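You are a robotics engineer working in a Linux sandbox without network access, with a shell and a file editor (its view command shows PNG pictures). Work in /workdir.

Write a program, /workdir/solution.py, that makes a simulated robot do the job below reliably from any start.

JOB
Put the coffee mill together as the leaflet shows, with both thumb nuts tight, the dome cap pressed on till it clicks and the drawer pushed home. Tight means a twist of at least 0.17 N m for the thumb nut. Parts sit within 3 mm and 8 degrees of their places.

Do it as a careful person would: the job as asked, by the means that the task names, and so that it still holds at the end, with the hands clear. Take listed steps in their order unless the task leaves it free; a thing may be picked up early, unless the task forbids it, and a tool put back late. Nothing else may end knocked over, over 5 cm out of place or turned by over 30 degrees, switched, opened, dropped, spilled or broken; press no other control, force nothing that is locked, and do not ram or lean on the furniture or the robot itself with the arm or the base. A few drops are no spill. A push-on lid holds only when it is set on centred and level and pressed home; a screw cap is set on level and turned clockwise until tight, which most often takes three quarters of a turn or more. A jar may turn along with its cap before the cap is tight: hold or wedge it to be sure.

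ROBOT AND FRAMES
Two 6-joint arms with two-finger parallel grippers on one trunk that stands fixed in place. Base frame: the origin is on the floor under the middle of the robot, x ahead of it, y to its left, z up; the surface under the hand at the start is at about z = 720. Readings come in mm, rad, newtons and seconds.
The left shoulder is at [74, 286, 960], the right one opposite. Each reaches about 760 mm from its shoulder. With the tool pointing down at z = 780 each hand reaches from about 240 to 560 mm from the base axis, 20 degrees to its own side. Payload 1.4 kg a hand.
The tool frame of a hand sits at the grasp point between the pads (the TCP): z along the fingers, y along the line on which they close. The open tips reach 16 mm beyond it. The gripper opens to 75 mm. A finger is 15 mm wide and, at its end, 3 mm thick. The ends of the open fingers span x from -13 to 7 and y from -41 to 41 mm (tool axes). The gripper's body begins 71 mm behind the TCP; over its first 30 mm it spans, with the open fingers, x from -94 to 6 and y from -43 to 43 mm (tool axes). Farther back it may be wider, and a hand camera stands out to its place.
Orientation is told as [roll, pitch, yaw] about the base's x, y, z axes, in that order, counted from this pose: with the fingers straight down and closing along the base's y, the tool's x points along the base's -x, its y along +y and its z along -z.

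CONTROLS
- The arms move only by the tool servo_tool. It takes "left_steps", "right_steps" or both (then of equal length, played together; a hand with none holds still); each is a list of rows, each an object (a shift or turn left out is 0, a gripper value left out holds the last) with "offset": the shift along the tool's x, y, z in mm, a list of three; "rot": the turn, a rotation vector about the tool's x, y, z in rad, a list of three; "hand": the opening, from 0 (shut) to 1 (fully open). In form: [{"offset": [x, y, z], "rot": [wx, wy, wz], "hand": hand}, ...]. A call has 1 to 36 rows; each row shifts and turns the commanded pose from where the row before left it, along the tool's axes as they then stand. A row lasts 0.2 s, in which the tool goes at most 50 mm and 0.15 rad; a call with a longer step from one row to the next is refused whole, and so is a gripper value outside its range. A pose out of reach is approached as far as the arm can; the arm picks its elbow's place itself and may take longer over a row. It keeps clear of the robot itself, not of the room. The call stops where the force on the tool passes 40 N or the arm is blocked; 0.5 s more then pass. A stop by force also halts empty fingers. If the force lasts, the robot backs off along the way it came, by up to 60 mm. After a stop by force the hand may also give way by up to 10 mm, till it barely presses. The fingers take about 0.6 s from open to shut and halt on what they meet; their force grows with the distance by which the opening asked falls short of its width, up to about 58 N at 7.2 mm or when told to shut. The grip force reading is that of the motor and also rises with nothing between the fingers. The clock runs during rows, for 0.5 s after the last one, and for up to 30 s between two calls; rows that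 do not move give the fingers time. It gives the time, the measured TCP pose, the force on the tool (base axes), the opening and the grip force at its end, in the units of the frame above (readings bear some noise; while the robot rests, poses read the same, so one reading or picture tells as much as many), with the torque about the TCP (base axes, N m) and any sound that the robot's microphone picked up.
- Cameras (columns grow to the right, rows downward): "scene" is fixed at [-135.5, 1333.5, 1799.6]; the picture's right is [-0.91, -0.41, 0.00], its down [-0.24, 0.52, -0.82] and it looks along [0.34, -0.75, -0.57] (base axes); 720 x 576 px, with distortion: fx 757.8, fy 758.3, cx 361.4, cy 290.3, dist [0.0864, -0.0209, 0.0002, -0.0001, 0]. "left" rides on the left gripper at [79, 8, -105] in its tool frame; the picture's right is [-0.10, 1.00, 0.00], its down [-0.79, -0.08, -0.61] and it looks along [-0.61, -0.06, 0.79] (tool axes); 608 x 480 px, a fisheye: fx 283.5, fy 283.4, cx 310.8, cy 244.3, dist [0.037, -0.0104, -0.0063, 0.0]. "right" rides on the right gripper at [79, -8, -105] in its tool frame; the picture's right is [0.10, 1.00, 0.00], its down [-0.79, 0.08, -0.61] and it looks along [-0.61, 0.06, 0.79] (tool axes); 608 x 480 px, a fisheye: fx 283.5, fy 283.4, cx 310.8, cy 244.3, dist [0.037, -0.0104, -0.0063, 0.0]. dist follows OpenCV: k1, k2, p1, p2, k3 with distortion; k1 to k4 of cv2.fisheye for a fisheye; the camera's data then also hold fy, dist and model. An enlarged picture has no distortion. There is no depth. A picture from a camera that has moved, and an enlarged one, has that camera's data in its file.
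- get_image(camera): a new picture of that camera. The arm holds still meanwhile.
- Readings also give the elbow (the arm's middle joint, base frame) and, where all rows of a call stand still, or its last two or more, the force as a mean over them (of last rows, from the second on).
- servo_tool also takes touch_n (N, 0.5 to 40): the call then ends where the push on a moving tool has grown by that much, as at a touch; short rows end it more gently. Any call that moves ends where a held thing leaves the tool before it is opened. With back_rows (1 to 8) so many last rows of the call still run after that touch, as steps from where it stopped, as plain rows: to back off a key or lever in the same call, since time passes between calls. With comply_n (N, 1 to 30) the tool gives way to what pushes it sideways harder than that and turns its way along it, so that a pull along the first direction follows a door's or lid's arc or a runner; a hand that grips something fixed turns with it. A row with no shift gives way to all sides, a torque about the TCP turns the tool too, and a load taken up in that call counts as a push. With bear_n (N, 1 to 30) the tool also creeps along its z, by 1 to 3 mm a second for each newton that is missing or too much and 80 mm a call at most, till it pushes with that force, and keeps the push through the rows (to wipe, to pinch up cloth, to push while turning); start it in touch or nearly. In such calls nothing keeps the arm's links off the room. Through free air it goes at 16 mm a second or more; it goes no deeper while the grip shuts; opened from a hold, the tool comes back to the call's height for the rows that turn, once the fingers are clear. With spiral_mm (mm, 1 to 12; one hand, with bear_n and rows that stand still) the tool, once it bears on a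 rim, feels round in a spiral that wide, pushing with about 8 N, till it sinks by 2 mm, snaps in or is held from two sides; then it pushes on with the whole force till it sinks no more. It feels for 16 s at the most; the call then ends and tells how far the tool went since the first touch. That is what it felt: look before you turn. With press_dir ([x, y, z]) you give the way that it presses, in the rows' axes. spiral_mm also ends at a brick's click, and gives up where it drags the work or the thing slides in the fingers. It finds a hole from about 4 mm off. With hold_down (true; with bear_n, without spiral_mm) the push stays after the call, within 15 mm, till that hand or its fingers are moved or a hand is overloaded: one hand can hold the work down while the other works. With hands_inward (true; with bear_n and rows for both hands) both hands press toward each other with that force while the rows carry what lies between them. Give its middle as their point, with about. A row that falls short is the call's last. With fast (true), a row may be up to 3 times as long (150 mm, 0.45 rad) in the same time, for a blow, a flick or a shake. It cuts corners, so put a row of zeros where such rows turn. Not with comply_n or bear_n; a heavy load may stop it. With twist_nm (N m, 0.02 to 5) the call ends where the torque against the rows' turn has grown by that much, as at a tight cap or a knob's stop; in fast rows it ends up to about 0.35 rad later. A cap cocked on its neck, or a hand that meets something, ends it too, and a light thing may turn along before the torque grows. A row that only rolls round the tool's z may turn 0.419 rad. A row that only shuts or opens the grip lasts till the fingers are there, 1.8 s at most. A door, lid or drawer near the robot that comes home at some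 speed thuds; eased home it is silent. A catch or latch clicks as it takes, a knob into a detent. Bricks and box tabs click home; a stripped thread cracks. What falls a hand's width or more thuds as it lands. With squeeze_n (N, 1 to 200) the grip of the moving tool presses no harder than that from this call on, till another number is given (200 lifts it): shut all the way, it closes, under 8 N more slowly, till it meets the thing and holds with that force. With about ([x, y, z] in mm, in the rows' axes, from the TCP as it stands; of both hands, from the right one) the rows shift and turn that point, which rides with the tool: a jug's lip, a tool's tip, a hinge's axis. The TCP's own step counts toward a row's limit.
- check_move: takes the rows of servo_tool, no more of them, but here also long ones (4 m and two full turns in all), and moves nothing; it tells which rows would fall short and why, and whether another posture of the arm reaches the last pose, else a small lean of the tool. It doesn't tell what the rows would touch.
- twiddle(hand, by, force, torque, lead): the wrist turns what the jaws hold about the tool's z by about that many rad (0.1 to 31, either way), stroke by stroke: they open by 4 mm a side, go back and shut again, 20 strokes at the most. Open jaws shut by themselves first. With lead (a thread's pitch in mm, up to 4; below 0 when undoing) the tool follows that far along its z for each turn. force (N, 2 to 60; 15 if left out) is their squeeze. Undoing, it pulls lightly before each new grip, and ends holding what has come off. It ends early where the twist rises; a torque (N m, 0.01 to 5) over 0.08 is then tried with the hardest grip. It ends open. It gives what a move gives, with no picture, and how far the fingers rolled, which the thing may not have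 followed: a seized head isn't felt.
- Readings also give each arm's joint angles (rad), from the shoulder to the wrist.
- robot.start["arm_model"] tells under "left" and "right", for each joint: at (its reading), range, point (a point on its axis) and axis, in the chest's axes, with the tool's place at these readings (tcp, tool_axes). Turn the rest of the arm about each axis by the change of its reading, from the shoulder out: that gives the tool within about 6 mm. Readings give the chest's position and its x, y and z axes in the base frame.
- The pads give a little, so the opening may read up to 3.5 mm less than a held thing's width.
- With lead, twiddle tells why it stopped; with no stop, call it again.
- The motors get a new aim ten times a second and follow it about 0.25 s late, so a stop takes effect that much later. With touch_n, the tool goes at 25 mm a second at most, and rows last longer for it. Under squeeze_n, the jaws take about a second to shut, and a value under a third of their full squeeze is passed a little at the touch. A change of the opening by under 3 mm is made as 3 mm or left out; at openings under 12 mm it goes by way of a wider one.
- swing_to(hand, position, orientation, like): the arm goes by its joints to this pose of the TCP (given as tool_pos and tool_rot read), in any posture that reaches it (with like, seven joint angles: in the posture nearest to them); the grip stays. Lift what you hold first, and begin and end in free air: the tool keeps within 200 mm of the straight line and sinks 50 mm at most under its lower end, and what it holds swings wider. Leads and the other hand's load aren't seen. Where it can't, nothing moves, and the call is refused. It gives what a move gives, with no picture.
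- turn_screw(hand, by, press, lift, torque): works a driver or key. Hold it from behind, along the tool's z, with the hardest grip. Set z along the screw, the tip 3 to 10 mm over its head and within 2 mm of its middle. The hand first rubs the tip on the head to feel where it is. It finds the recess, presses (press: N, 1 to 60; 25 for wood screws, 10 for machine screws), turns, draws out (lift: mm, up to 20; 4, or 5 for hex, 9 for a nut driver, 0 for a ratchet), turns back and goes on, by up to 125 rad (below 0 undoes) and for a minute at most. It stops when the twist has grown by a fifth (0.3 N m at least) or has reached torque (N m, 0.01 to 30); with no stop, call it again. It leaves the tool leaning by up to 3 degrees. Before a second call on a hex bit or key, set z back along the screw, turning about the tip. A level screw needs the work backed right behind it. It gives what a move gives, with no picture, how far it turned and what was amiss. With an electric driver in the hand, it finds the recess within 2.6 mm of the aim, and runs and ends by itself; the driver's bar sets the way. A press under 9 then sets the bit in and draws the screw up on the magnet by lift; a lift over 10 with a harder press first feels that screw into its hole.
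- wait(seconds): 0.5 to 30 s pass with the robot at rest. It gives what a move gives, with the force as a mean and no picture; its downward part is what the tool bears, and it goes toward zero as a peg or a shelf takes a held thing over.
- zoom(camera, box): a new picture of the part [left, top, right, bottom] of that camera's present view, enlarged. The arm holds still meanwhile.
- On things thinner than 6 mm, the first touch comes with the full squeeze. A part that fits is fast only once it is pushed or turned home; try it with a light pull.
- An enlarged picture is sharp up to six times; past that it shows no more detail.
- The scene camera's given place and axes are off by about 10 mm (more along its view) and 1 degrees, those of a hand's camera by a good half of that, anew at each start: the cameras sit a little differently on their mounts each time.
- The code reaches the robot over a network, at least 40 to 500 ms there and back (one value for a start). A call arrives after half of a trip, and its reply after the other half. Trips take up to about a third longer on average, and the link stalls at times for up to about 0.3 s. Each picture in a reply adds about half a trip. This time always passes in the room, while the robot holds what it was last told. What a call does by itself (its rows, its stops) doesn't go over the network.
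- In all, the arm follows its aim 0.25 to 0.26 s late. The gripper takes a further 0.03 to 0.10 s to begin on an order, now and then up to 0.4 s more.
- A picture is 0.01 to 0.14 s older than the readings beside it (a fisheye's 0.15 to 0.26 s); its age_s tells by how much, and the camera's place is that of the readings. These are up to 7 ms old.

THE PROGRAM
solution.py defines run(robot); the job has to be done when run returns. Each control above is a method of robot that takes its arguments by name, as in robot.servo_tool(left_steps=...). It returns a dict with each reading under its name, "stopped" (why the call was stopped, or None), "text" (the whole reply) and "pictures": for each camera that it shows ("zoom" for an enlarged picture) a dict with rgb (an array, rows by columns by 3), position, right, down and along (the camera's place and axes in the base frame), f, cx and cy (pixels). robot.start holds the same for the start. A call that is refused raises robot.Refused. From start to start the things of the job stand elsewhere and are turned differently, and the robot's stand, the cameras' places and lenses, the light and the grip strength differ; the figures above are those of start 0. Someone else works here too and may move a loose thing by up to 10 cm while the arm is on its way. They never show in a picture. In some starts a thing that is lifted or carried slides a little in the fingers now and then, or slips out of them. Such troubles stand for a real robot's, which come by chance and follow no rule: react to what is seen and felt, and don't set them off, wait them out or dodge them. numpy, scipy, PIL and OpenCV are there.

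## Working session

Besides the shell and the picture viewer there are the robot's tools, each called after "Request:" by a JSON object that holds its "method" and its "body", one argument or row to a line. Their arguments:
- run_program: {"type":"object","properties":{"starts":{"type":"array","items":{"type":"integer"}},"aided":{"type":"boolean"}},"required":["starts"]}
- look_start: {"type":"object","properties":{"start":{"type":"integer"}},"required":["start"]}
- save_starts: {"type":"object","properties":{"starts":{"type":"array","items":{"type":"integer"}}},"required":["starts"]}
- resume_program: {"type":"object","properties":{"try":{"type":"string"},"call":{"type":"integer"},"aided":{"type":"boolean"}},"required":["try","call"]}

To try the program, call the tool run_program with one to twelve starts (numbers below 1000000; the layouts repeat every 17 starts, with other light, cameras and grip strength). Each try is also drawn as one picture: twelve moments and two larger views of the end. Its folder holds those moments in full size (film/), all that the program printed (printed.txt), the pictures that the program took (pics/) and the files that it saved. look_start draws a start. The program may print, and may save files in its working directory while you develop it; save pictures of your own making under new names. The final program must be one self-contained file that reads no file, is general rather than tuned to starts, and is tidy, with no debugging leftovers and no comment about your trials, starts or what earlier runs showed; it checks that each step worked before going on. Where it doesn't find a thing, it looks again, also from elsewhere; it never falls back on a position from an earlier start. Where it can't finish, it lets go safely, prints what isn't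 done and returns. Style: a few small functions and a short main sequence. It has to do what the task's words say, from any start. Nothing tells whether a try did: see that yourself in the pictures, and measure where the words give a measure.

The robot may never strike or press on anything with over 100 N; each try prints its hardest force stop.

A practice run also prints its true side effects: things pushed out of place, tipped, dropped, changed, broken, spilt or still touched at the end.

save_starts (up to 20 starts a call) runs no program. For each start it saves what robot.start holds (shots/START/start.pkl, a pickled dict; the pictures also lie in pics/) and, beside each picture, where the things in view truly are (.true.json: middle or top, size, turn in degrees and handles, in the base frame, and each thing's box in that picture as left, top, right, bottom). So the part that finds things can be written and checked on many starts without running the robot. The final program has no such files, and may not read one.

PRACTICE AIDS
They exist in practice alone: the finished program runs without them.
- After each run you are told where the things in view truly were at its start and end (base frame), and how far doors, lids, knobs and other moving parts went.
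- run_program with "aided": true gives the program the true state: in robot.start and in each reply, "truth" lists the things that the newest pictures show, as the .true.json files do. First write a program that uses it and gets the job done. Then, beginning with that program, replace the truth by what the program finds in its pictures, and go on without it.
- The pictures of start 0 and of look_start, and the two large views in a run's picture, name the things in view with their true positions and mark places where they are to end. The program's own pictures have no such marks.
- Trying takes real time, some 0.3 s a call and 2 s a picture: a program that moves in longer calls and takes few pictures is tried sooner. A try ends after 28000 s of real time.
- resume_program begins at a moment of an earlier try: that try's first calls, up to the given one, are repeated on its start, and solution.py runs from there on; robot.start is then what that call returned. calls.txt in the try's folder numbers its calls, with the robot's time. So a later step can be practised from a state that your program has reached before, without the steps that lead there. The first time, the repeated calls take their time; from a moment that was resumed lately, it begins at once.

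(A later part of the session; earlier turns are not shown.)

```bash
cd /workdir; cat src/e_plan.py src/f_parts.py
```

```text
# ---------------------------------------------------------------- planning

CELL, CORNER, CELLS = 2., np.array([-640., -760.]), (500, 760)
MARGINS, CROWDING = (1.5, 4, 8, 14), np.array([np.inf, 2, 1, .4])
SLACK, LOOSE = 12, 6
FINGER_POINTS = surface(fingers(0), 6)
FINGER_POINTS = np.r_[FINGER_POINTS[FINGER_POINTS[:, 2] > -24], surface(fingers(0), 12)]
PALM_POINTS = surface([box(-101, 11, -48, 48, -100, -67), rod(36, -190, -100, (-43.5, 0, 0))], 16)
CAMERA_POINTS = surface([box(-14, 14, -14, 14, -27, 2)], 14)
CASE_POINTS = surface(CASE, 1.5)


def hand_points(gap, camera=None):
    """Points on the hand and its camera, in the tool frame, each with the height it has to keep clear."""
    points = np.r_[FINGER_POINTS + np.outer(np.where(FINGER_POINTS[:, 1] < 0, -gap / 2, gap / 2), Y), PALM_POINTS]
    if camera is not None:
        housing = apply(camera, CAMERA_POINTS)
        points = np.r_[points, housing, np.linspace(housing.mean(0), [0, 0, -140], 10)]
    return points, .6 + .06 * np.maximum(0, length(points - 16 * Z) - gap / 2 - 15)


def cells(P):
    return tuple(np.moveaxis(np.clip(((P[..., :2] - CORNER) / CELL + .5).astype(int), 0, np.array(CELLS) - 1), -1, 0))


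def disc(radius):
    k = np.arange(-int(radius + .5), int(radius + .5) + 1)
    return (np.hypot(k[:, None], k) <= radius + .3).astype(np.uint8)


def cell_places():
    return np.moveaxis(np.indices(CELLS), 0, -1) * CELL + CORNER


def within(P, edges):
    return (P[..., 0] >= edges[0]) & (P[..., 0] <= edges[1]) & (P[..., 1] >= edges[2]) & (P[..., 1] <= edges[3])


def ground(P):
    """The height of the bare bench under P."""
    return np.where(within(P, BOARD_EDGES), BOARD, TABLE)


def grounded(part, T):
    """T, raised or lowered until the part touches the bare bench."""
    P = apply(T, part.points)
    return lifted(T, (ground(P) - P[:, 2]).max())


class Terrain:
    """The height of everything on the bench, widened by each of the margins."""

    def __init__(self, heights, points):
        self.heights = heights.astype(np.float32)
        np.maximum.at(self.heights, cells(points), points[:, 2])
        self.widened = np.stack([cv2.dilate(self.heights, disc(m / CELL)) for m in MARGINS], -1)

    def crowding(self, T, points, clear):
        """A cost for each pose by how near the points come to anything: infinite where they hit."""
        costs = [np.zeros(0)]
        for some in np.array_split(T, 1 + len(T) // 500):
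            P = apply(some, points)
            near = (self.widened[cells(P)] > (P[..., 2] - clear)[..., None]).any(1)
            costs.append(np.where(near, CROWDING, 0).sum(1))
        return np.concatenate(costs)


def strain(arm, T):
    """A cost for each tool pose by how far it leans and how near the joints are to their limits."""
    room, tilt = arm.room(T), np.pi - lean(T)
    cost = np.maximum(0, .4 - room) ** 2 @ [12, 12, 40, 12, 12, 12] + 3 * np.maximum(0, tilt - .35) ** 2
    return np.where((room.min(-1) > .03) & (tilt < 1.25), cost, np.inf)


def effort(arm, terrain, T, gaps, start):
    """The cost of having the hand at each of the poses T, opened by gaps, when it comes from start."""
    cost, gaps = strain(arm, T) + strain(arm, start), np.broadcast_to(gaps, T.shape[:-2])
    for gap in np.unique(gaps):
        i = np.isfinite(cost) & (gaps == gap)
        cost[i] += terrain.crowding(T[i], *hand_points(gap, arm.camera()))
    return cost


def route(arm, terrain, T, gap, load):
    """A free way to T in three legs of tool poses: up, across and down. The load is points that ride with the tool."""
    points, clear = hand_points(gap, arm.camera())
    points, clear = np.r_[points, load], np.r_[clear, np.zeros(len(load))]
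    start, ways = arm.pose(), []
    for height in range(-60, 221, 20):
        tops = [drawn_in(arm, lifted(end, max(0, height - end[2, 3]))) for end in (start, T)]
        stops = arm.joints(np.array([start, *tops, T]))
        legs = [arm.forward(np.linspace(a, b, 2 + int(np.abs(b - a) @ [40, 40, 28, 16, 16, 12]))[1:])
                for a, b in zip(stops, stops[1:])]
        cost = np.minimum(terrain.crowding(legs[1], points, clear + 20), 30).sum() + .01 * height
        ways.append((cost, legs))
        if cost < 2.5:
            break
    return min(ways, key=lambda entry: entry[0])[1]


def drawn_in(arm, T):
    """T, moved toward the shoulder as far as it takes to reach it."""
    options = pose(np.outer(np.arange(0, 200, 8), unit((arm.errors[6:9] - T[:3, 3]) * [1, 1, 0]))) @ T
    return options[np.argmax(arm.reaches(options))]


def paced(way, start):
    """Thins a dense way out to rows that speed up and slow down gently."""
    way = np.r_[[start], way]
    steps = np.array([diff(B, A) for A, B in zip(way, way[1:])])
    total = np.r_[0, np.cumsum(np.maximum(length(steps[:, :3]) / 44, length(steps[:, 3:]) / .135) + 1e-6)]
    count = int(total[-1]) + 4
    speeds = np.minimum(1, np.minimum(np.arange(1, count + 1), np.arange(count, 0, -1)) / 3)
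    marks = np.interp(np.cumsum(speeds) / speeds.sum() * total[-1], total, np.arange(len(way)))
    befores = np.minimum(marks.astype(int), len(steps) - 1)
    return [nudge(way[k], steps[k] * (mark - k)) for mark, k in zip(marks, befores)]


# ---------------------------------------------------------------- the parts

def pad_spots(tilt, height):
    """Places on the pads for the middle of a band of that height: by how low the fingertips come, or fixed.

    A tilt of over a quarter turn is for a part that lies upside down.
    """
    tilt = tilt - np.pi * np.trunc(tilt / 1.6)
    tip = np.interp(tilt, [-.5, 0, .5, .85], [-5, .5, 3.5, 6.5])
    drop = max((6.5 - tip) * np.sin(tilt), (-5.4 - tip) * np.sin(tilt))
    up = np.array([-np.sin(tilt), 0, -np.cos(tilt)])
    return [[tip, 0, 16] + (height / 2 - drop - level) * up for level in (-6, -2, 1.5, 3.5)] + [(-1, 0, 12), (-3, 0, 8)]


def hold(centre, height, width, headings=circle(24), flaw=0., floor=-99):
    """Grasps (tool poses in the part's frame) on an upright band of a part, with their widths and flaws.

    The fingertips stay above floor.
    """
    tilts = np.radians(np.arange(-144, 145, 6))
    spots = np.array([pad_spots(tilt, height) for tilt in tilts])
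    G = (tool(centre, np.reshape(headings, (-1, 1, 1)), tilts[:, None]) @ pose(-spots)).reshape(-1, 4, 4)
    x, _, z = np.moveaxis(apply(inv(G), centre + np.outer(np.linspace(-.5, .5, 7) * height, Z)), -1, 0)
    inside = np.minimum.reduce([6.5 - x, 16 - z, .76 * (x + 5.4) + .65 * (15.2 - z)])
    cover = np.clip(inside / 3 + .2, 0, 1).mean(1)
    good = (cover > .3) & (apply(G, np.array([[6.5, 0, 15.6], [-5.4, 0, 15.6]]))[..., 2].min(1) > floor)
    return G[good], np.full(good.sum(), width), flaw + 5 * (1 - cover[good])


def hold_ends(height):
    """Grasps on the two ends of a small cylinder that lies on its side."""
    G = [pose(height / 2 * Z) @ spin(Z, circle(24)) @ spin(X, side) @ tool((0, 0, 0)) @ pose(-np.array(spot))
         for side in (-np.pi / 2, np.pi / 2) for spot in ((0, 0, 12), (-1, 0, 9))]
    return np.concatenate(G), np.full(96, height), np.ones(96)


class Part:
    """A loose part. Its pose is kept in the frame of its carrier: a hand, the mill or (None) the bench.

    holds: the ways to take it; seat: its pose in the mill, which it also fits after each of so many turns;
    rolls: the turns about its x axis in which it may lie; halts: heights over the seat at which it is
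    lined up; fall: how far it may drop into the seat; twist: how far it is turned to and fro to find the way in;
    entry: the height to which it sinks freely; leeway: how much higher it may seem to be and yet be in;
    slack: how much wider than the part the fingers open; weight: in N.
    """
    entry, leeway, slack, done, brinks = 0, 4.5, SLACK, False, ()

    def __init__(self, name, solids, holds, seat, turns, rolls, halts, weight=.4, fall=0, twist=0.):
        self.name, self.turns, self.halts, self.weight, self.fall, self.twist = name, turns, halts, weight, fall, twist
        self.points = surface(solids, 1.5)
        self.middle = (self.points.min(0) + self.points.max(0)) / 2
        self.radius = length(self.points - self.middle).max()
        self.shape = Shape(solids, np.clip(self.radius / 25, 1, 3))
        self.grasps, self.widths, self.flaws = map(np.concatenate, zip(*holds))
        self.seats, self.rests = seat @ spin(Z, circle(turns)), spin(X, np.radians(rolls))
        self.seat, self.local, self.carrier, self.last_seen = seat, None, None, None
        self.evidence = self.width = 0

    @property
    def pose(self):
        return self.local if self.carrier is None else self.carrier.pose() @ self.local

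    @pose.setter
    def pose(self, T):
        self.local = T if self.carrier is None else inv(self.carrier.pose()) @ T

    def hand_to(self, carrier):
        T, self.carrier = self.pose, carrier
        self.pose = T

    def forget(self):
        self.last_seen, self.local, self.carrier, self.evidence = self.centre(), None, None, 0

    def centre(self):
        return apply(self.pose, self.middle)

    def like(self, T, model):
        """Among the poses that look the same as T, the one nearest to the model."""
        angle = heading(inv(model) @ T)
        step = 2 * np.pi / self.turns
        return T @ spin(Z, -angle if self.turns >= 24 else -step * np.round(angle / step))

    def shun(self, grasp):
        """Makes the grasps like one that has failed less attractive."""
        D = inv(self.grasps[grasp]) @ self.grasps
        self.flaws += 2 * ((length(D[:, :3, 3]) < 12) & (np.trace(D[:, :3, :3], 0, 1, 2) > 2.75))

    def readings(self):
        """The poses that the part may be taken to have."""
        flipped = self.pose @ pose(self.middle) @ spin(X, np.pi) @ pose(-self.middle)
        reversible = self.name in ('bush', 'collar')
        return [T for T in (self.pose, flipped) if lean(T) < 2.1] if reversible else [self.pose]

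    def shut_out(self, place):
        """An infinite cost for the grasps whose open hand cannot come straight down over the part at that place."""
        R = pose(R=place[:3, :3])
        alone, cost = Terrain(np.full(CELLS, -1e3), apply(R, self.points)), np.full(len(self.grasps), np.inf)
        for width in np.unique(self.widths):
            i = np.flatnonzero((self.widths == width) & (lean(R @ self.grasps) > 1.7))
            cost[i[np.isfinite(alone.crowding(R @ self.grasps[i], hand_points(width + self.slack)[0], 0))]] = 0
        return cost

    def way_in(self, shop):
        """The part's poses at the start and at the end of its way into each of its seats."""
        seats = self.goal(shop, 0) @ inv(self.seat) @ self.seats
        return lifted(seats, self.halts[0]), lifted(seats, self.fall + self.entry / 2)

    def way_out(self):
        """The shift, in the axes of the case, that takes the part clear of its seat."""
        return (self.halts[0] + 12) * Z

    def goal(self, shop, height):
        """The pose that the part should have at that height over its seat."""
        return shop.mill.pose() @ lifted(self.seat, height)

    def seated(self, shop):
        """The poses that the part may have in its seat or part of the way in."""
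        return pose(np.outer(np.linspace(0, 1.2, 8), shop.mill.pose()[:3, :3] @ self.way_out())) @ self.goal(shop, 0)

    def miss(self, shop):
        """The shift and turn from the seat to where the part is, in the axes of the case."""
        to_case = inv(shop.mill.pose())
        goal = to_case @ self.goal(shop, 0)
        return diff(self.like(to_case @ self.pose, goal), goal) * [1, 1, 1, 1, 1, self.turns < 12]

    def is_in(self, shop):
        miss = self.miss(shop)
        return length(miss[:2]) < 4.5 and -5 < miss[2] < max(6, self.entry + 3) and length(miss[3:]) < .13

    def put_in(self, shop, arm):
        lower_in(shop, arm)

    def finish(self, shop):
        pass


class Drawer(Part):
    def way_in(self, shop):
        return (shop.mill.pose() @ pose(shift) @ self.seats for shift in ([-116, 0, 30], [-74, 0, 0]))

    def way_out(self):
        return -60 * X

    def is_in(self, shop):
        miss = self.miss(shop)
        return -80 < miss[0] < 5 and abs(miss[1]) < 8 and abs(miss[2]) < 9 and length(miss[3:]) < .2

    def note_out(self, shop, out):
        """Notes how far the drawer stands out of the case. Near home it can only lie square to it."""
        self.local = pose(out * X) @ self.seat if out > -15 else pose((out - self.miss(shop)[0]) * X) @ self.local

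    def put_in(self, shop, arm):
        slide_in(shop, arm)

    def finish(self, shop):
        push_home(shop, self)


class Hopper(Part):
    def goal(self, shop, height):
        return shop.mill.pose() @ pose(shop.spindle_offset() * (height > 40)) @ lifted(self.seat, height)


class Nut(Part):
    entry, leeway, caught = 7.5, 3, None

    def forget(self):
        """Once the thread has caught, the nut cannot be anywhere else."""
        if self.caught is None:
            super().forget()
        else:
            self.local = self.caught

    def finish(self, shop):
        tighten(shop, self)


class OnSpindle(Part):
    def goal(self, shop, height):
        return shop.mill.pose() @ pose(shop.spindle_offset()) @ lifted(self.seat, height)


class Crank(OnSpindle):
    """It may also lie upside down, on its knob. It is then let go at a brink, from which it falls on its side."""
    brinks = spin(Y, -.15) @ spin(X, np.radians([128, -128]))

    def __init__(self, *arguments, **options):
        super().__init__(*arguments, **options)
        self.rests = np.r_[self.rests, [spin(Y, -.25) @ spin(X, np.pi)]]

    def way_in(self, shop):
        """It allows for a spindle that is turned a little more or less than it seemed."""
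        start, end = super().way_in(shop)
        return start @ spin(Z, .2), end @ spin(Z, -.2)

    def seated(self, shop):
        return np.r_[super().seated(shop), self.goal(shop, 0) @ spin(Z, circle(32))]

    def goal(self, shop, height):
        spindle = shop.part('spindle')
        return super().goal(shop, height) @ spin(Z, heading(spindle.like(spindle.local, np.eye(4))))

    def is_in(self, shop):
        miss = self.miss(shop)
        return length(miss[:2]) < 4.5 and abs(miss[2]) < 6 and lean(self.pose) < .2

    def finish(self, shop):
        aim_crank(shop, self)


class Cap(OnSpindle):
    entry, leeway, clicked = 3.3, 2, False

    def is_in(self, shop):
        return self.clicked

    def put_in(self, shop, arm):
        clicks = arm.clicks
        lower_in(shop, arm)
        press_on(shop, arm, clicks)
        self.clicked = arm.clicks > clicks
        if not self.clicked:
            raise Trouble('the cap does not click')


def drawer_solids():
    tray = [(0, 0, .4), (46.1, 42.2, .4), (46.1, 42.2, 37.2), (42.5, 38.6, 37.2), (42.5, 38.6, 4.3), (0, 0, 4.3)]
    knob = [(3.9, 0), (3.9, 7), (8.8, 9), (8.8, 16.3), (7.2, 19.3), (0, 19.3)]
    return [frame(tray, (46.1, 0, 0)), box(-7, 0, -48, 48, 0, 43.4), lathe(knob, pose([-7, 0, 23.8]) @ FRONT, 20)]


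def burr_solids():
    return [frame([(11, 11, 0), (22, 22, 0), (22, 22, 17.6), (21.9, 21.9, 17.6), (11, 11, 17.6)]),
            lathe([(21.5, 17.6), (21.1, 17.6), (21.1, 28.1), (16.5, 28.1), (16.5, 17.6)])]


def spindle_solids():
    return [lathe([(0, 0), (14.6, 0), (14.6, 6.8), (6.8, 24.1), (4.9, 24.1), (4.9, 62.1), (0, 62.1)]),
            box(-3.3, 3.3, -3.3, 3.3, 62.1, 81.8),
            lathe([(2.9, 81.8), (2.9, 87.5), (2.4, 89), (1.5, 90), (0, 90)], sides=20)]


def hopper_solids():
    return [box(-65, 65, -65, 65, 0, 2.25), box(-6.4, 6.4, -36, 36, 34, 38.4), tube(6.2, 10.8, 34, 52.5),
            lathe([(27, 2.25), (31, 11), (36.8, 22.7), (40.1, 39.7), (36.4, 39.7), (33.8, 22.7), (25, 2.25)]),
            *[lathe([(4.1, 2.3), (4, 2.3), (4, 0)], pose(stud), 20) for stud in STUDS]]


def nut_solids():
    return [lathe([(3.05, 0), (7, 0), (7, 4), (12.45, 4), (12.6, 5.5),
                   (12.6, 12.5), (12.45, 14), (3.05, 14), (3.05, 0)])]


def collar_solids():
    lobes = 16 - .74 * np.cos(12 * circle(72))
    return [lathe([(4.7, 0), (lobes, 0), (lobes, 9.1), (4.7, 9.1), (4.7, 0)], sides=72)]


def crank_solids():
    knob = [(5.1, 3.7), (5.6, 10), (8.8, 14), (11.4, 17.6), (12, 22),
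            (11.8, 26), (10.4, 29.1), (7.6, 31), (4, 31.8), (0, 32)]
    return [frame([(3.9, 3.9, 0), (8.9, 8.9, 0), (8.9, 8.9, 10.9), (3.9, 3.9, 10.9), (3.9, 3.9, 0)]),
            box(8.9, 79.7, -5.8, 5.8, .1, 3.8), lathe(knob, pose(73 * X), 24)]


def cap_solids():
    return [lathe([(3, 8), (3, 0), (8, 0), *((8 * np.cos(a), 11.5 + 6 * np.sin(a)) for a in circle(24)[:7])])]


def make_parts():
    """The parts in the order of the leaflet."""
    along, across, square = circle(2), circle(2) + np.pi / 2, circle(4)
    return [
        Drawer('drawer', drawer_solids(),
               [*(hold((22, y, 29), 14, 3.6, along) for y in (-40.4, 40.4)), hold((-3.5, 0, 37), 12, 7, across)],
               seat=pose([-52.4, 0, -66.8]), turns=1, rolls=[0, 90, -90, 180], halts=[30], weight=1),
        Part('bush', [tube(3.6, 8, 0, 10)], [hold((0, 0, 5), 10, 16), hold_ends(10)],
             seat=pose(-17.4 * Z), turns=24, rolls=[0, 90], halts=[24], weight=0, fall=7),
        Part('burr', burr_solids(), [hold((0, 0, 23), 10, 42, floor=19), hold((0, 0, 12), 11, 44, square, flaw=1)],
             seat=pose(-17.4 * Z), turns=4, rolls=[0, 90, 180], halts=[24], weight=2, fall=2, twist=.03),
        Part('spindle', spindle_solids(), [hold((0, 0, 48), 16, 9.8), hold((0, 0, 72), 16, 7, square, flaw=.5)],
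             seat=pose(-7.4 * Z), turns=4, rolls=[0, 98], halts=[23], weight=.8),
        Hopper('hopper', hopper_solids(), [hold((0, 0, 46), 13, 22, floor=40)],
               seat=pose(1.2 * Z), turns=2, rolls=[0], halts=[90, 54, 22], weight=3.5, twist=.015),
        *[Nut('nut', nut_solids(), [hold((0, 0, 9), 10, 25), hold_ends(14)],
              seat=pose(stud + 4 * Z), turns=24, rolls=[0, 90, 180], halts=[18]) for stud in STUDS],
        OnSpindle('collar', collar_solids(), [hold((0, 0, 4.5), 9, 33), hold_ends(9)],
                  seat=pose(55 * Z), turns=12, rolls=[0, 90], halts=[34]),
        Crank('crank', crank_solids(),
              [hold((0, 0, 6), 10, 18, along), hold((0, 0, 8), 6, 18, across, flaw=1, floor=4.5),
               hold((73, 0, 22), 9, 24, flaw=10)],
              seat=pose(64 * Z) @ spin(Z, -np.pi / 2), turns=1, rolls=[0, 80, -80], halts=[25], weight=.7, twist=.12),
        Cap('cap', cap_solids(), [hold((0, 0, 6.5), 9, 16), hold_ends(17)],
            seat=pose(75 * Z), turns=24, rolls=[0, 90, 180], halts=[14], weight=0)]
```

```bash
cd /workdir; cat src/g_work.py src/i_hand.py
```

```text
# ---------------------------------------------------------------- the bench and what is on it

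SEEN = .6
NEAR, ABOUT = np.array([2, 2, 2, .03, .03, .04]), np.array([5, 5, 4, .08, .08, .1])


class Mill:
    """The case, which carries the parts that are in place."""

    def __init__(self):
        self.place, self.shape, self.lost = np.eye(4), Shape(CASE, 50), False

    def pose(self):
        return self.place


class Workshop:
    """The two arms and what is known of the bench."""

    def __init__(self, robot):
        self.arms = [Arm(robot, 'right'), Arm(robot, 'left')]
        self.parts, self.mill = make_parts(), Mill()
        self.heights = ground(cell_places())

    def part(self, name):
        return next(p for p in self.parts if p.name == name)

    def held(self, arm):
        return next((p for p in self.parts if p.carrier is arm), None)

    def known(self, without=None):
        return [p for p in self.parts if p.local is not None and p is not without]

    def spindle_offset(self):
        """How far the tip of the spindle leans off the middle of the case."""
        return apply(self.part('spindle').local, 88 * Z) * [1, 1, 0]

    def terrain(self, without=None):
        """The bench with its things, walled off toward the robot's trunk and toward the leaflet behind the mill."""
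        things = [apply(p.pose, p.points) for p in self.known(without) if p.carrier not in self.arms]
        x = cell_places()[..., 0]
        heights = np.select([x < self.arms[0].errors[6] + 105, x > 140], [95, 190], self.heights)
        return Terrain(heights, np.concatenate([apply(self.mill.pose(), CASE_POINTS), *things]))

    def covers(self, arm, without=None):
        """The things that may hide others."""
        return [arm.body(), (self.mill.shape, self.mill.pose()), *((p.shape, p.pose) for p in self.known(without))]

    def travel(self, arm, T, gap=None):
        """Moves the hand to T, over whatever is in the way, once the other hand is parked."""
        for other in self.arms:
            if other is not arm:
                self.park(other)
        self.steer(arm, T, gap)

    def park(self, arm):
        T = tool(arm.errors[6:9] + [250, 150 * arm.sign, 50], .5 * arm.sign, .3)
        if length(diff(T, arm.pose())[:3]) > 30:
            self.steer(arm, T, None)

    def steer(self, arm, T, gap):
        part = self.held(arm)
        load = np.zeros((0, 3)) if part is None else apply(part.local, part.points[::1 + len(part.points) // 300])
        for _ in range(2):
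            up, across, down = route(arm, self.terrain(), T, max(arm.gap(), gap or 0), load)
            arm.settle(up[-1], 6, 3)
            arm.resync()
            arm.settle(up[-1], 8, 3)
            arm.bias = np.zeros(6)
            if arm.play(paced(across, arm.aimed()) + paced(down, across[-1]) * (len(down) > 1), gap):
                raise Trouble('the hand was stopped on its way')
            if arm.on_track():
                return
            log('   OFF TRACK', arm.side, diff(arm.pose(), arm.aimed()) * DEG, T[:3, 3])  # DEV
            arm.reset()
        raise Trouble('the hand does not get there')

    def see_mill(self, arm, wide=False):
        """Looks where the case stands now: near where it stood, or all round."""
        mounted = [p for p in self.parts if p.done]
        shape = Shape(CASE + [apply(p.local, g) for p in mounted for g in p.shape.solids], 3, least=100)
        others = [arm.body(), *((p.shape, p.pose) for p in self.known() if p not in mounted)]
        view = arm.look()
        T, score = fit(view, shape, [levelled(self.mill.pose())], (5, 5, 2, .01, .01, .04), others, 3)
        if wide and score < .7:
            guesses = [levelled(self.mill.pose()) @ pose([x, y, 0]) @ spin(Z, yaw)
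                       for x in (-80, 0, 80) for y in (-80, 0, 80) for yaw in (-.4, 0, .4)]
            T, score = best_fit([(T, score), fit(view, shape, guesses, (30, 30, 2, .01, .01, .15), others, 8, 150000)])
        note(view, shape, T, others, 'mill', score, np.eye(4))  # DEV
        self.mill.lost = score < (.38 if length(diff(T, self.mill.pose())[:2]) < 6 and not wide else .55)
        if self.mill.lost:
            raise Trouble('the case is not where it was')
        self.mill.place = T

    def see(self, arm, part, sigmas=(NEAR, ABOUT), view=None):
        """Looks closely at the part and corrects its pose. Gives whether it was there."""
        view = view or arm.look(part.centre(), part.radius + 15)
        for sigma in sigmas:
            T, score = fit(view, part.shape, [part.pose], sigma, self.covers(arm, part))
            note(view, part.shape, T, self.covers(arm, part), part.name, score, part.pose, self)  # DEV
            if score > SEEN:
                part.pose = part.like(T, part.pose)
                return True
        return False

    def see_held(self, arm):
        """Looks how the part lies in the hand, and how the spindle under it stands."""
        part, spindle = self.held(arm), self.part('spindle')
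        view = arm.look(part.centre(), part.radius + 22)
        hidden = len(view.contour(part.shape, part.pose, self.covers(arm, part))[0]) < part.shape.least
        if arm.gap() < part.width - 4 - part.width / 10 or not (hidden or self.see(arm, part, view=view)):
            raise Trouble(f'the {part.name} has slipped')
        if isinstance(part, OnSpindle) and length(part.miss(self)[:3]) < 60 and part.miss(self)[2] > part.halts[0] - 3:
            guesses = spindle.pose @ spin(Z, np.arange(-2, 4) * np.pi / 12)
            T, score = fit(view, spindle.shape, guesses, (.3, .3, .6, .012, .012, .1), self.covers(arm, spindle))
            note(view, spindle.shape, T, self.covers(arm, spindle), 'spindle', score, spindle.pose, self)  # DEV
            if score > SEEN:
                spindle.pose = T


# ---------------------------------------------------------------- choosing grasps and places

Plan = namedtuple('Plan', 'cost arm grasp seat place')
NO_PLAN = Plan(np.inf, None, None, None, None)
LANE = (-205, -60, -58, 58)


def cheapest(plans):
    return min(plans, key=lambda plan: plan.cost, default=NO_PLAN)


def in_lane(shop, P):
    """Which points lie where the drawer has to pass."""
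    return within(apply(inv(shop.mill.pose()), P), LANE)


def in_the_way(shop, part):
    """The other loose parts that lie in the drawer's lane, and small ones that the growing mill would shut in."""
    def blocks(other):
        P = apply(other.pose, other.points)
        by_the_case = np.abs(apply(inv(shop.mill.pose()), other.centre())[:2]).max() < 100 and P[:, 2].min() < BOARD + 8
        in_the_lane = (in_lane(shop, P) & (P[:, 2] > BOARD + 2)).any()
        return other.radius < SMALL and by_the_case or isinstance(part, Drawer) and in_the_lane

    return [p for p in shop.known(part) if p.carrier is None and blocks(p)]


def neighbours(shop, part):
    """The loose parts that lie close by this one, the nearest first."""
    gaps = {p: length(p.centre() - part.centre()) - p.radius - part.radius
            for p in shop.known(part) if p.carrier is None}
    return sorted((p for p in gaps if gaps[p] < 40), key=gaps.get)


def free_spots(shop, terrain, part, count):
    """Level, bare spots with room round them, spread over the part of the bench that the hands reach."""
    places = cell_places()
    bare = (terrain.heights < ground(places) + 1) & ~in_lane(shop, np.dstack([places, terrain.heights]))
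    level = cv2.morphologyEx(ground(places), cv2.MORPH_GRADIENT, disc(1)) == 0
    room, flat = (cv2.distanceTransform(m.astype(np.uint8), cv2.DIST_L2, 3) * CELL for m in (bare, level))
    reach = np.min([np.abs(length(places - arm.errors[6:8]) - 400) for arm in shop.arms], 0)
    merit = np.minimum(room - part.radius, 60) - .2 * reach - .3 * np.maximum(0, np.abs(places[..., 1]) - 250)
    merit -= .5 * np.maximum(0, -200 - places[..., 0])
    merit[(room < part.radius + 10) | (flat < part.radius + 5)] = -np.inf
    spots = []
    while len(spots) < count and np.isfinite(merit.max()):
        spots.append(places[np.unravel_index(merit.argmax(), CELLS)])
        merit[length(places - spots[-1]) < 90] = -np.inf
    return spots


class Planner:
    """Finds the easiest way to get a part into the mill, directly or by way of a place on the bench."""

    def __init__(self, shop, part):
        self.shop, self.part, self.terrain = shop, part, shop.terrain(part)
        self.seating = {arm: self.seating_costs(arm) for arm in shop.arms}

    def seating_costs(self, arm):
        """For each grasp and each seat, the cost of putting the part in."""
        part = self.part
        costs = np.full((len(part.grasps), part.turns), np.inf)
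        i = np.flatnonzero(np.isfinite(part.shut_out(np.eye(4))))
        starts, ends = (places @ part.grasps[i, None] for places in part.way_in(self.shop))
        costs[i] = effort(arm, self.terrain, ends, part.widths[i, None] + LOOSE, starts)
        steepness = unit(apply(part.grasps, arm.camera()[:3, 3]) - part.grasps[:, :3, 3])[:, 2]
        costs += 25 * np.maximum(0, steepness - .8)[:, None]
        return costs + isinstance(part, Drawer) * 4 * (np.pi - lean(part.grasps[:, None])) ** 2

    def picking_costs(self, arm, place, costs):
        """The costs of the grasps, with that of picking the part up from the place added."""
        i = np.flatnonzero(np.isfinite(costs))
        T, costs = place @ self.part.grasps[i], costs + self.part.flaws
        costs[i] += effort(arm, self.terrain, T, self.part.widths[i] + self.part.slack, lifted(T, 25))
        return costs

    def direct(self, place):
        plans, shut_out = [], self.part.shut_out(place)
        for arm, seating in self.seating.items():
            costs = self.picking_costs(arm, place, seating.min(1) + shut_out)
            k = costs.argmin()
            plans.append(Plan(costs[k], arm, k, self.part.seats[seating[k].argmin()], None))
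        return cheapest(plans)

    def placing(self, arm, place, grasps, widths, costs):
        """The best of the grasps for setting the part down at the place, where it may sway the last bit by itself."""
        alike = place @ spin(Z, circle(self.part.turns))[:, None] @ grasps
        sways = np.array([0, -.15, .15, -.3, .3])
        T = alike[lean(alike).round(3).argmax(0), np.arange(len(grasps)), None] @ spin(Y, sways)
        total = costs[:, None] + 25 * sways ** 2 + effort(arm, self.terrain, T, widths[:, None] + LOOSE, lifted(T, 25))
        k, j = np.unravel_index(total.argmin(), total.shape)
        return Plan(total[k, j], arm, k, None, grounded(self.part, T[k, j] @ inv(grasps[k])))

    def places(self, rest):
        lying = rest @ pose(-self.part.middle)
        return [grounded(self.part, pose([*spot, 0]) @ spin(Z, yaw + RNG.uniform(0, .5)) @ lying)
                for spot in free_spots(self.shop, self.terrain, self.part, 6) for yaw in circle(10)]

    def detour(self, rest):
        """A place on the bench, in that rest, from which the part is easier to get in, and the grasp for it."""
        part, plans, places = self.part, [], self.places(rest)
        later = [min(self.direct(place).cost, 40 + 10 * place[0, 2]) + 5 * lean(rest) for place in places]
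        fits = (lean(rest @ spin(Z, circle(part.turns))[:, None] @ part.grasps) > 1.85).any(0)
        shut_out = np.where(fits, part.shut_out(part.pose), np.inf)
        for arm in self.shop.arms:
            costs = self.picking_costs(arm, part.pose, shut_out)
            i = np.argsort(costs)[:min(150, np.isfinite(costs).sum())]
            for place, cost in zip(places, later):
                if len(i) and cost < cheapest(plans).cost:
                    plan = self.placing(arm, place, part.grasps[i], part.widths[i], costs[i] + cost)
                    plans.append(plan._replace(grasp=i[plan.grasp]))
        return cheapest(plans)

    def lay_down(self, arm):
        """The best place for the part as it lies in the hand, upright if that can be."""
        grasp, width = inv(self.part.local)[None], np.array([self.part.width])
        return cheapest(self.placing(arm, lifted(place, 8), grasp, width, 10 * lean(place[None]))
                        for rest in self.part.rests for place in self.places(rest))

    def best(self, aside):
        """The direct way if it is easy and the part is not just to be put aside, else the easiest of all."""
        plan = NO_PLAN if aside else self.direct(self.part.pose)
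        for rest in self.part.rests[lean(self.part.rests) < 2.1]:
            if plan.cost > 10 + 10 * lean(rest):
                plan = cheapest([plan, self.detour(rest)])
        return plan if np.isfinite(plan.cost) else cheapest(map(self.detour, self.part.brinks))


def plan_for(shop, part, aside=False):
    """Plans the part's next move, with the fingers opened less where there is little room."""
    flat = grounded(part, upright_or_resting(part, part.pose))
    shift, level = diff(flat, part.pose), np.ptp(ground(apply(flat, 1.2 * part.points))) == 0
    if part.radius < SMALL and level and length(shift[:3]) < 9 and length(shift[3:]) < .29:
        part.pose = flat
    planner, options = Planner(shop, part), []
    for slack, handicap in (SLACK, 0), (SLACK / 2, 15):
        for T in part.readings():
            if not options or min(option[0] for option in options) > 10 + handicap:
                part.slack, part.pose = slack, T
                plan = planner.best(aside)
                options.append((plan.cost + handicap, plan, slack, T))
    _, plan, part.slack, part.pose = min(options, key=lambda option: option[0])
    return plan


# ---------------------------------------------------------------- picking up and setting down

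def reach_for(shop, arm, part, grasp, gap):
    """Brings the open hand round the part, steering it by what its camera sees."""
    planned = part.pose
    shop.travel(arm, lifted(planned @ grasp, 32), gap)
    see_to_pick(shop, arm, part)
    if length(diff(part.pose, planned)[:3]) > 14 or length(diff(part.pose, planned)[3:]) > .3:
        raise Trouble(f'the {part.name} lies otherwise than it seemed')
    arm.settle(lifted(part.pose @ grasp, 20), 2, height=6)
    for _ in range(3):
        arm.settle(part.pose @ grasp, 1.2)
        if not shop.see(arm, part):
            raise Moved(part)
        log('   off', diff(arm.pose(), part.pose @ grasp) * DEG)  # DEV
        off = length(diff(arm.pose(), part.pose @ grasp)[:3])
        if off < 2.2:
            break
    if off > 5:
        raise Trouble(f'the hand does not get round the {part.name}')


def pick(shop, part, plan):
    """Takes the part and lifts it."""
    arm, width = plan.arm, part.widths[plan.grasp]
    reach_for(shop, arm, part, part.grasps[plan.grasp], width + 1.3 * part.slack)
    part.hand_to(arm)
    part.width = width
    arm.grip(0, FIRM)
    log('   gap', arm.gap())  # DEV
    arm.force = part.weight * Z
    above = lifted(arm.pose(), 30)
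    arm.go(above, step=5)
    arm.settle(above, 6)
    shop.see_held(arm)


def release(shop, arm, rise=28):
    """Lets the held part go where it is and rises clear of it."""
    part = shop.held(arm)
    arm.relax()
    part.hand_to(None)
    arm.grip(part.width + LOOSE)
    arm.settle(lifted(arm.pose(), rise), 5)
    return part


def set_down(shop, arm, place):
    """Lowers the held part over the place till it rests, and lets it go."""
    part = shop.held(arm)
    shop.travel(arm, lifted(place @ inv(part.local), 18))
    T, heights = lifted(place @ inv(part.local), 18), [np.inf, np.inf]
    while len(heights) < 20 and heights[-2] - arm.pose()[2, 3] > 3:
        heights.append(arm.pose()[2, 3])
        T = lifted(T, -6)
        arm.go(T, step=3)
    log('   set down', np.array(heights[2:]), diff(part.pose, place) * DEG)  # DEV
    release(shop, arm)
    part.pose = grounded(part, upright_or_resting(part, part.pose))
    if not shop.see(arm, part):
        raise Moved(part)


def upright_or_resting(part, T):
    """The pose into which the part sways when it is let go at T."""
    ups = (part.rests[:, None] @ spin(Z, circle(part.turns)))[..., 2, :3].reshape(-1, 3)
    up = T[:3, :3] @ ups[(ups @ T[2, :3]).argmax()]
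    centre = apply(T, part.middle)
    return pose(centre, turn(np.cross(up, Z))) @ pose(-centre) @ T
```

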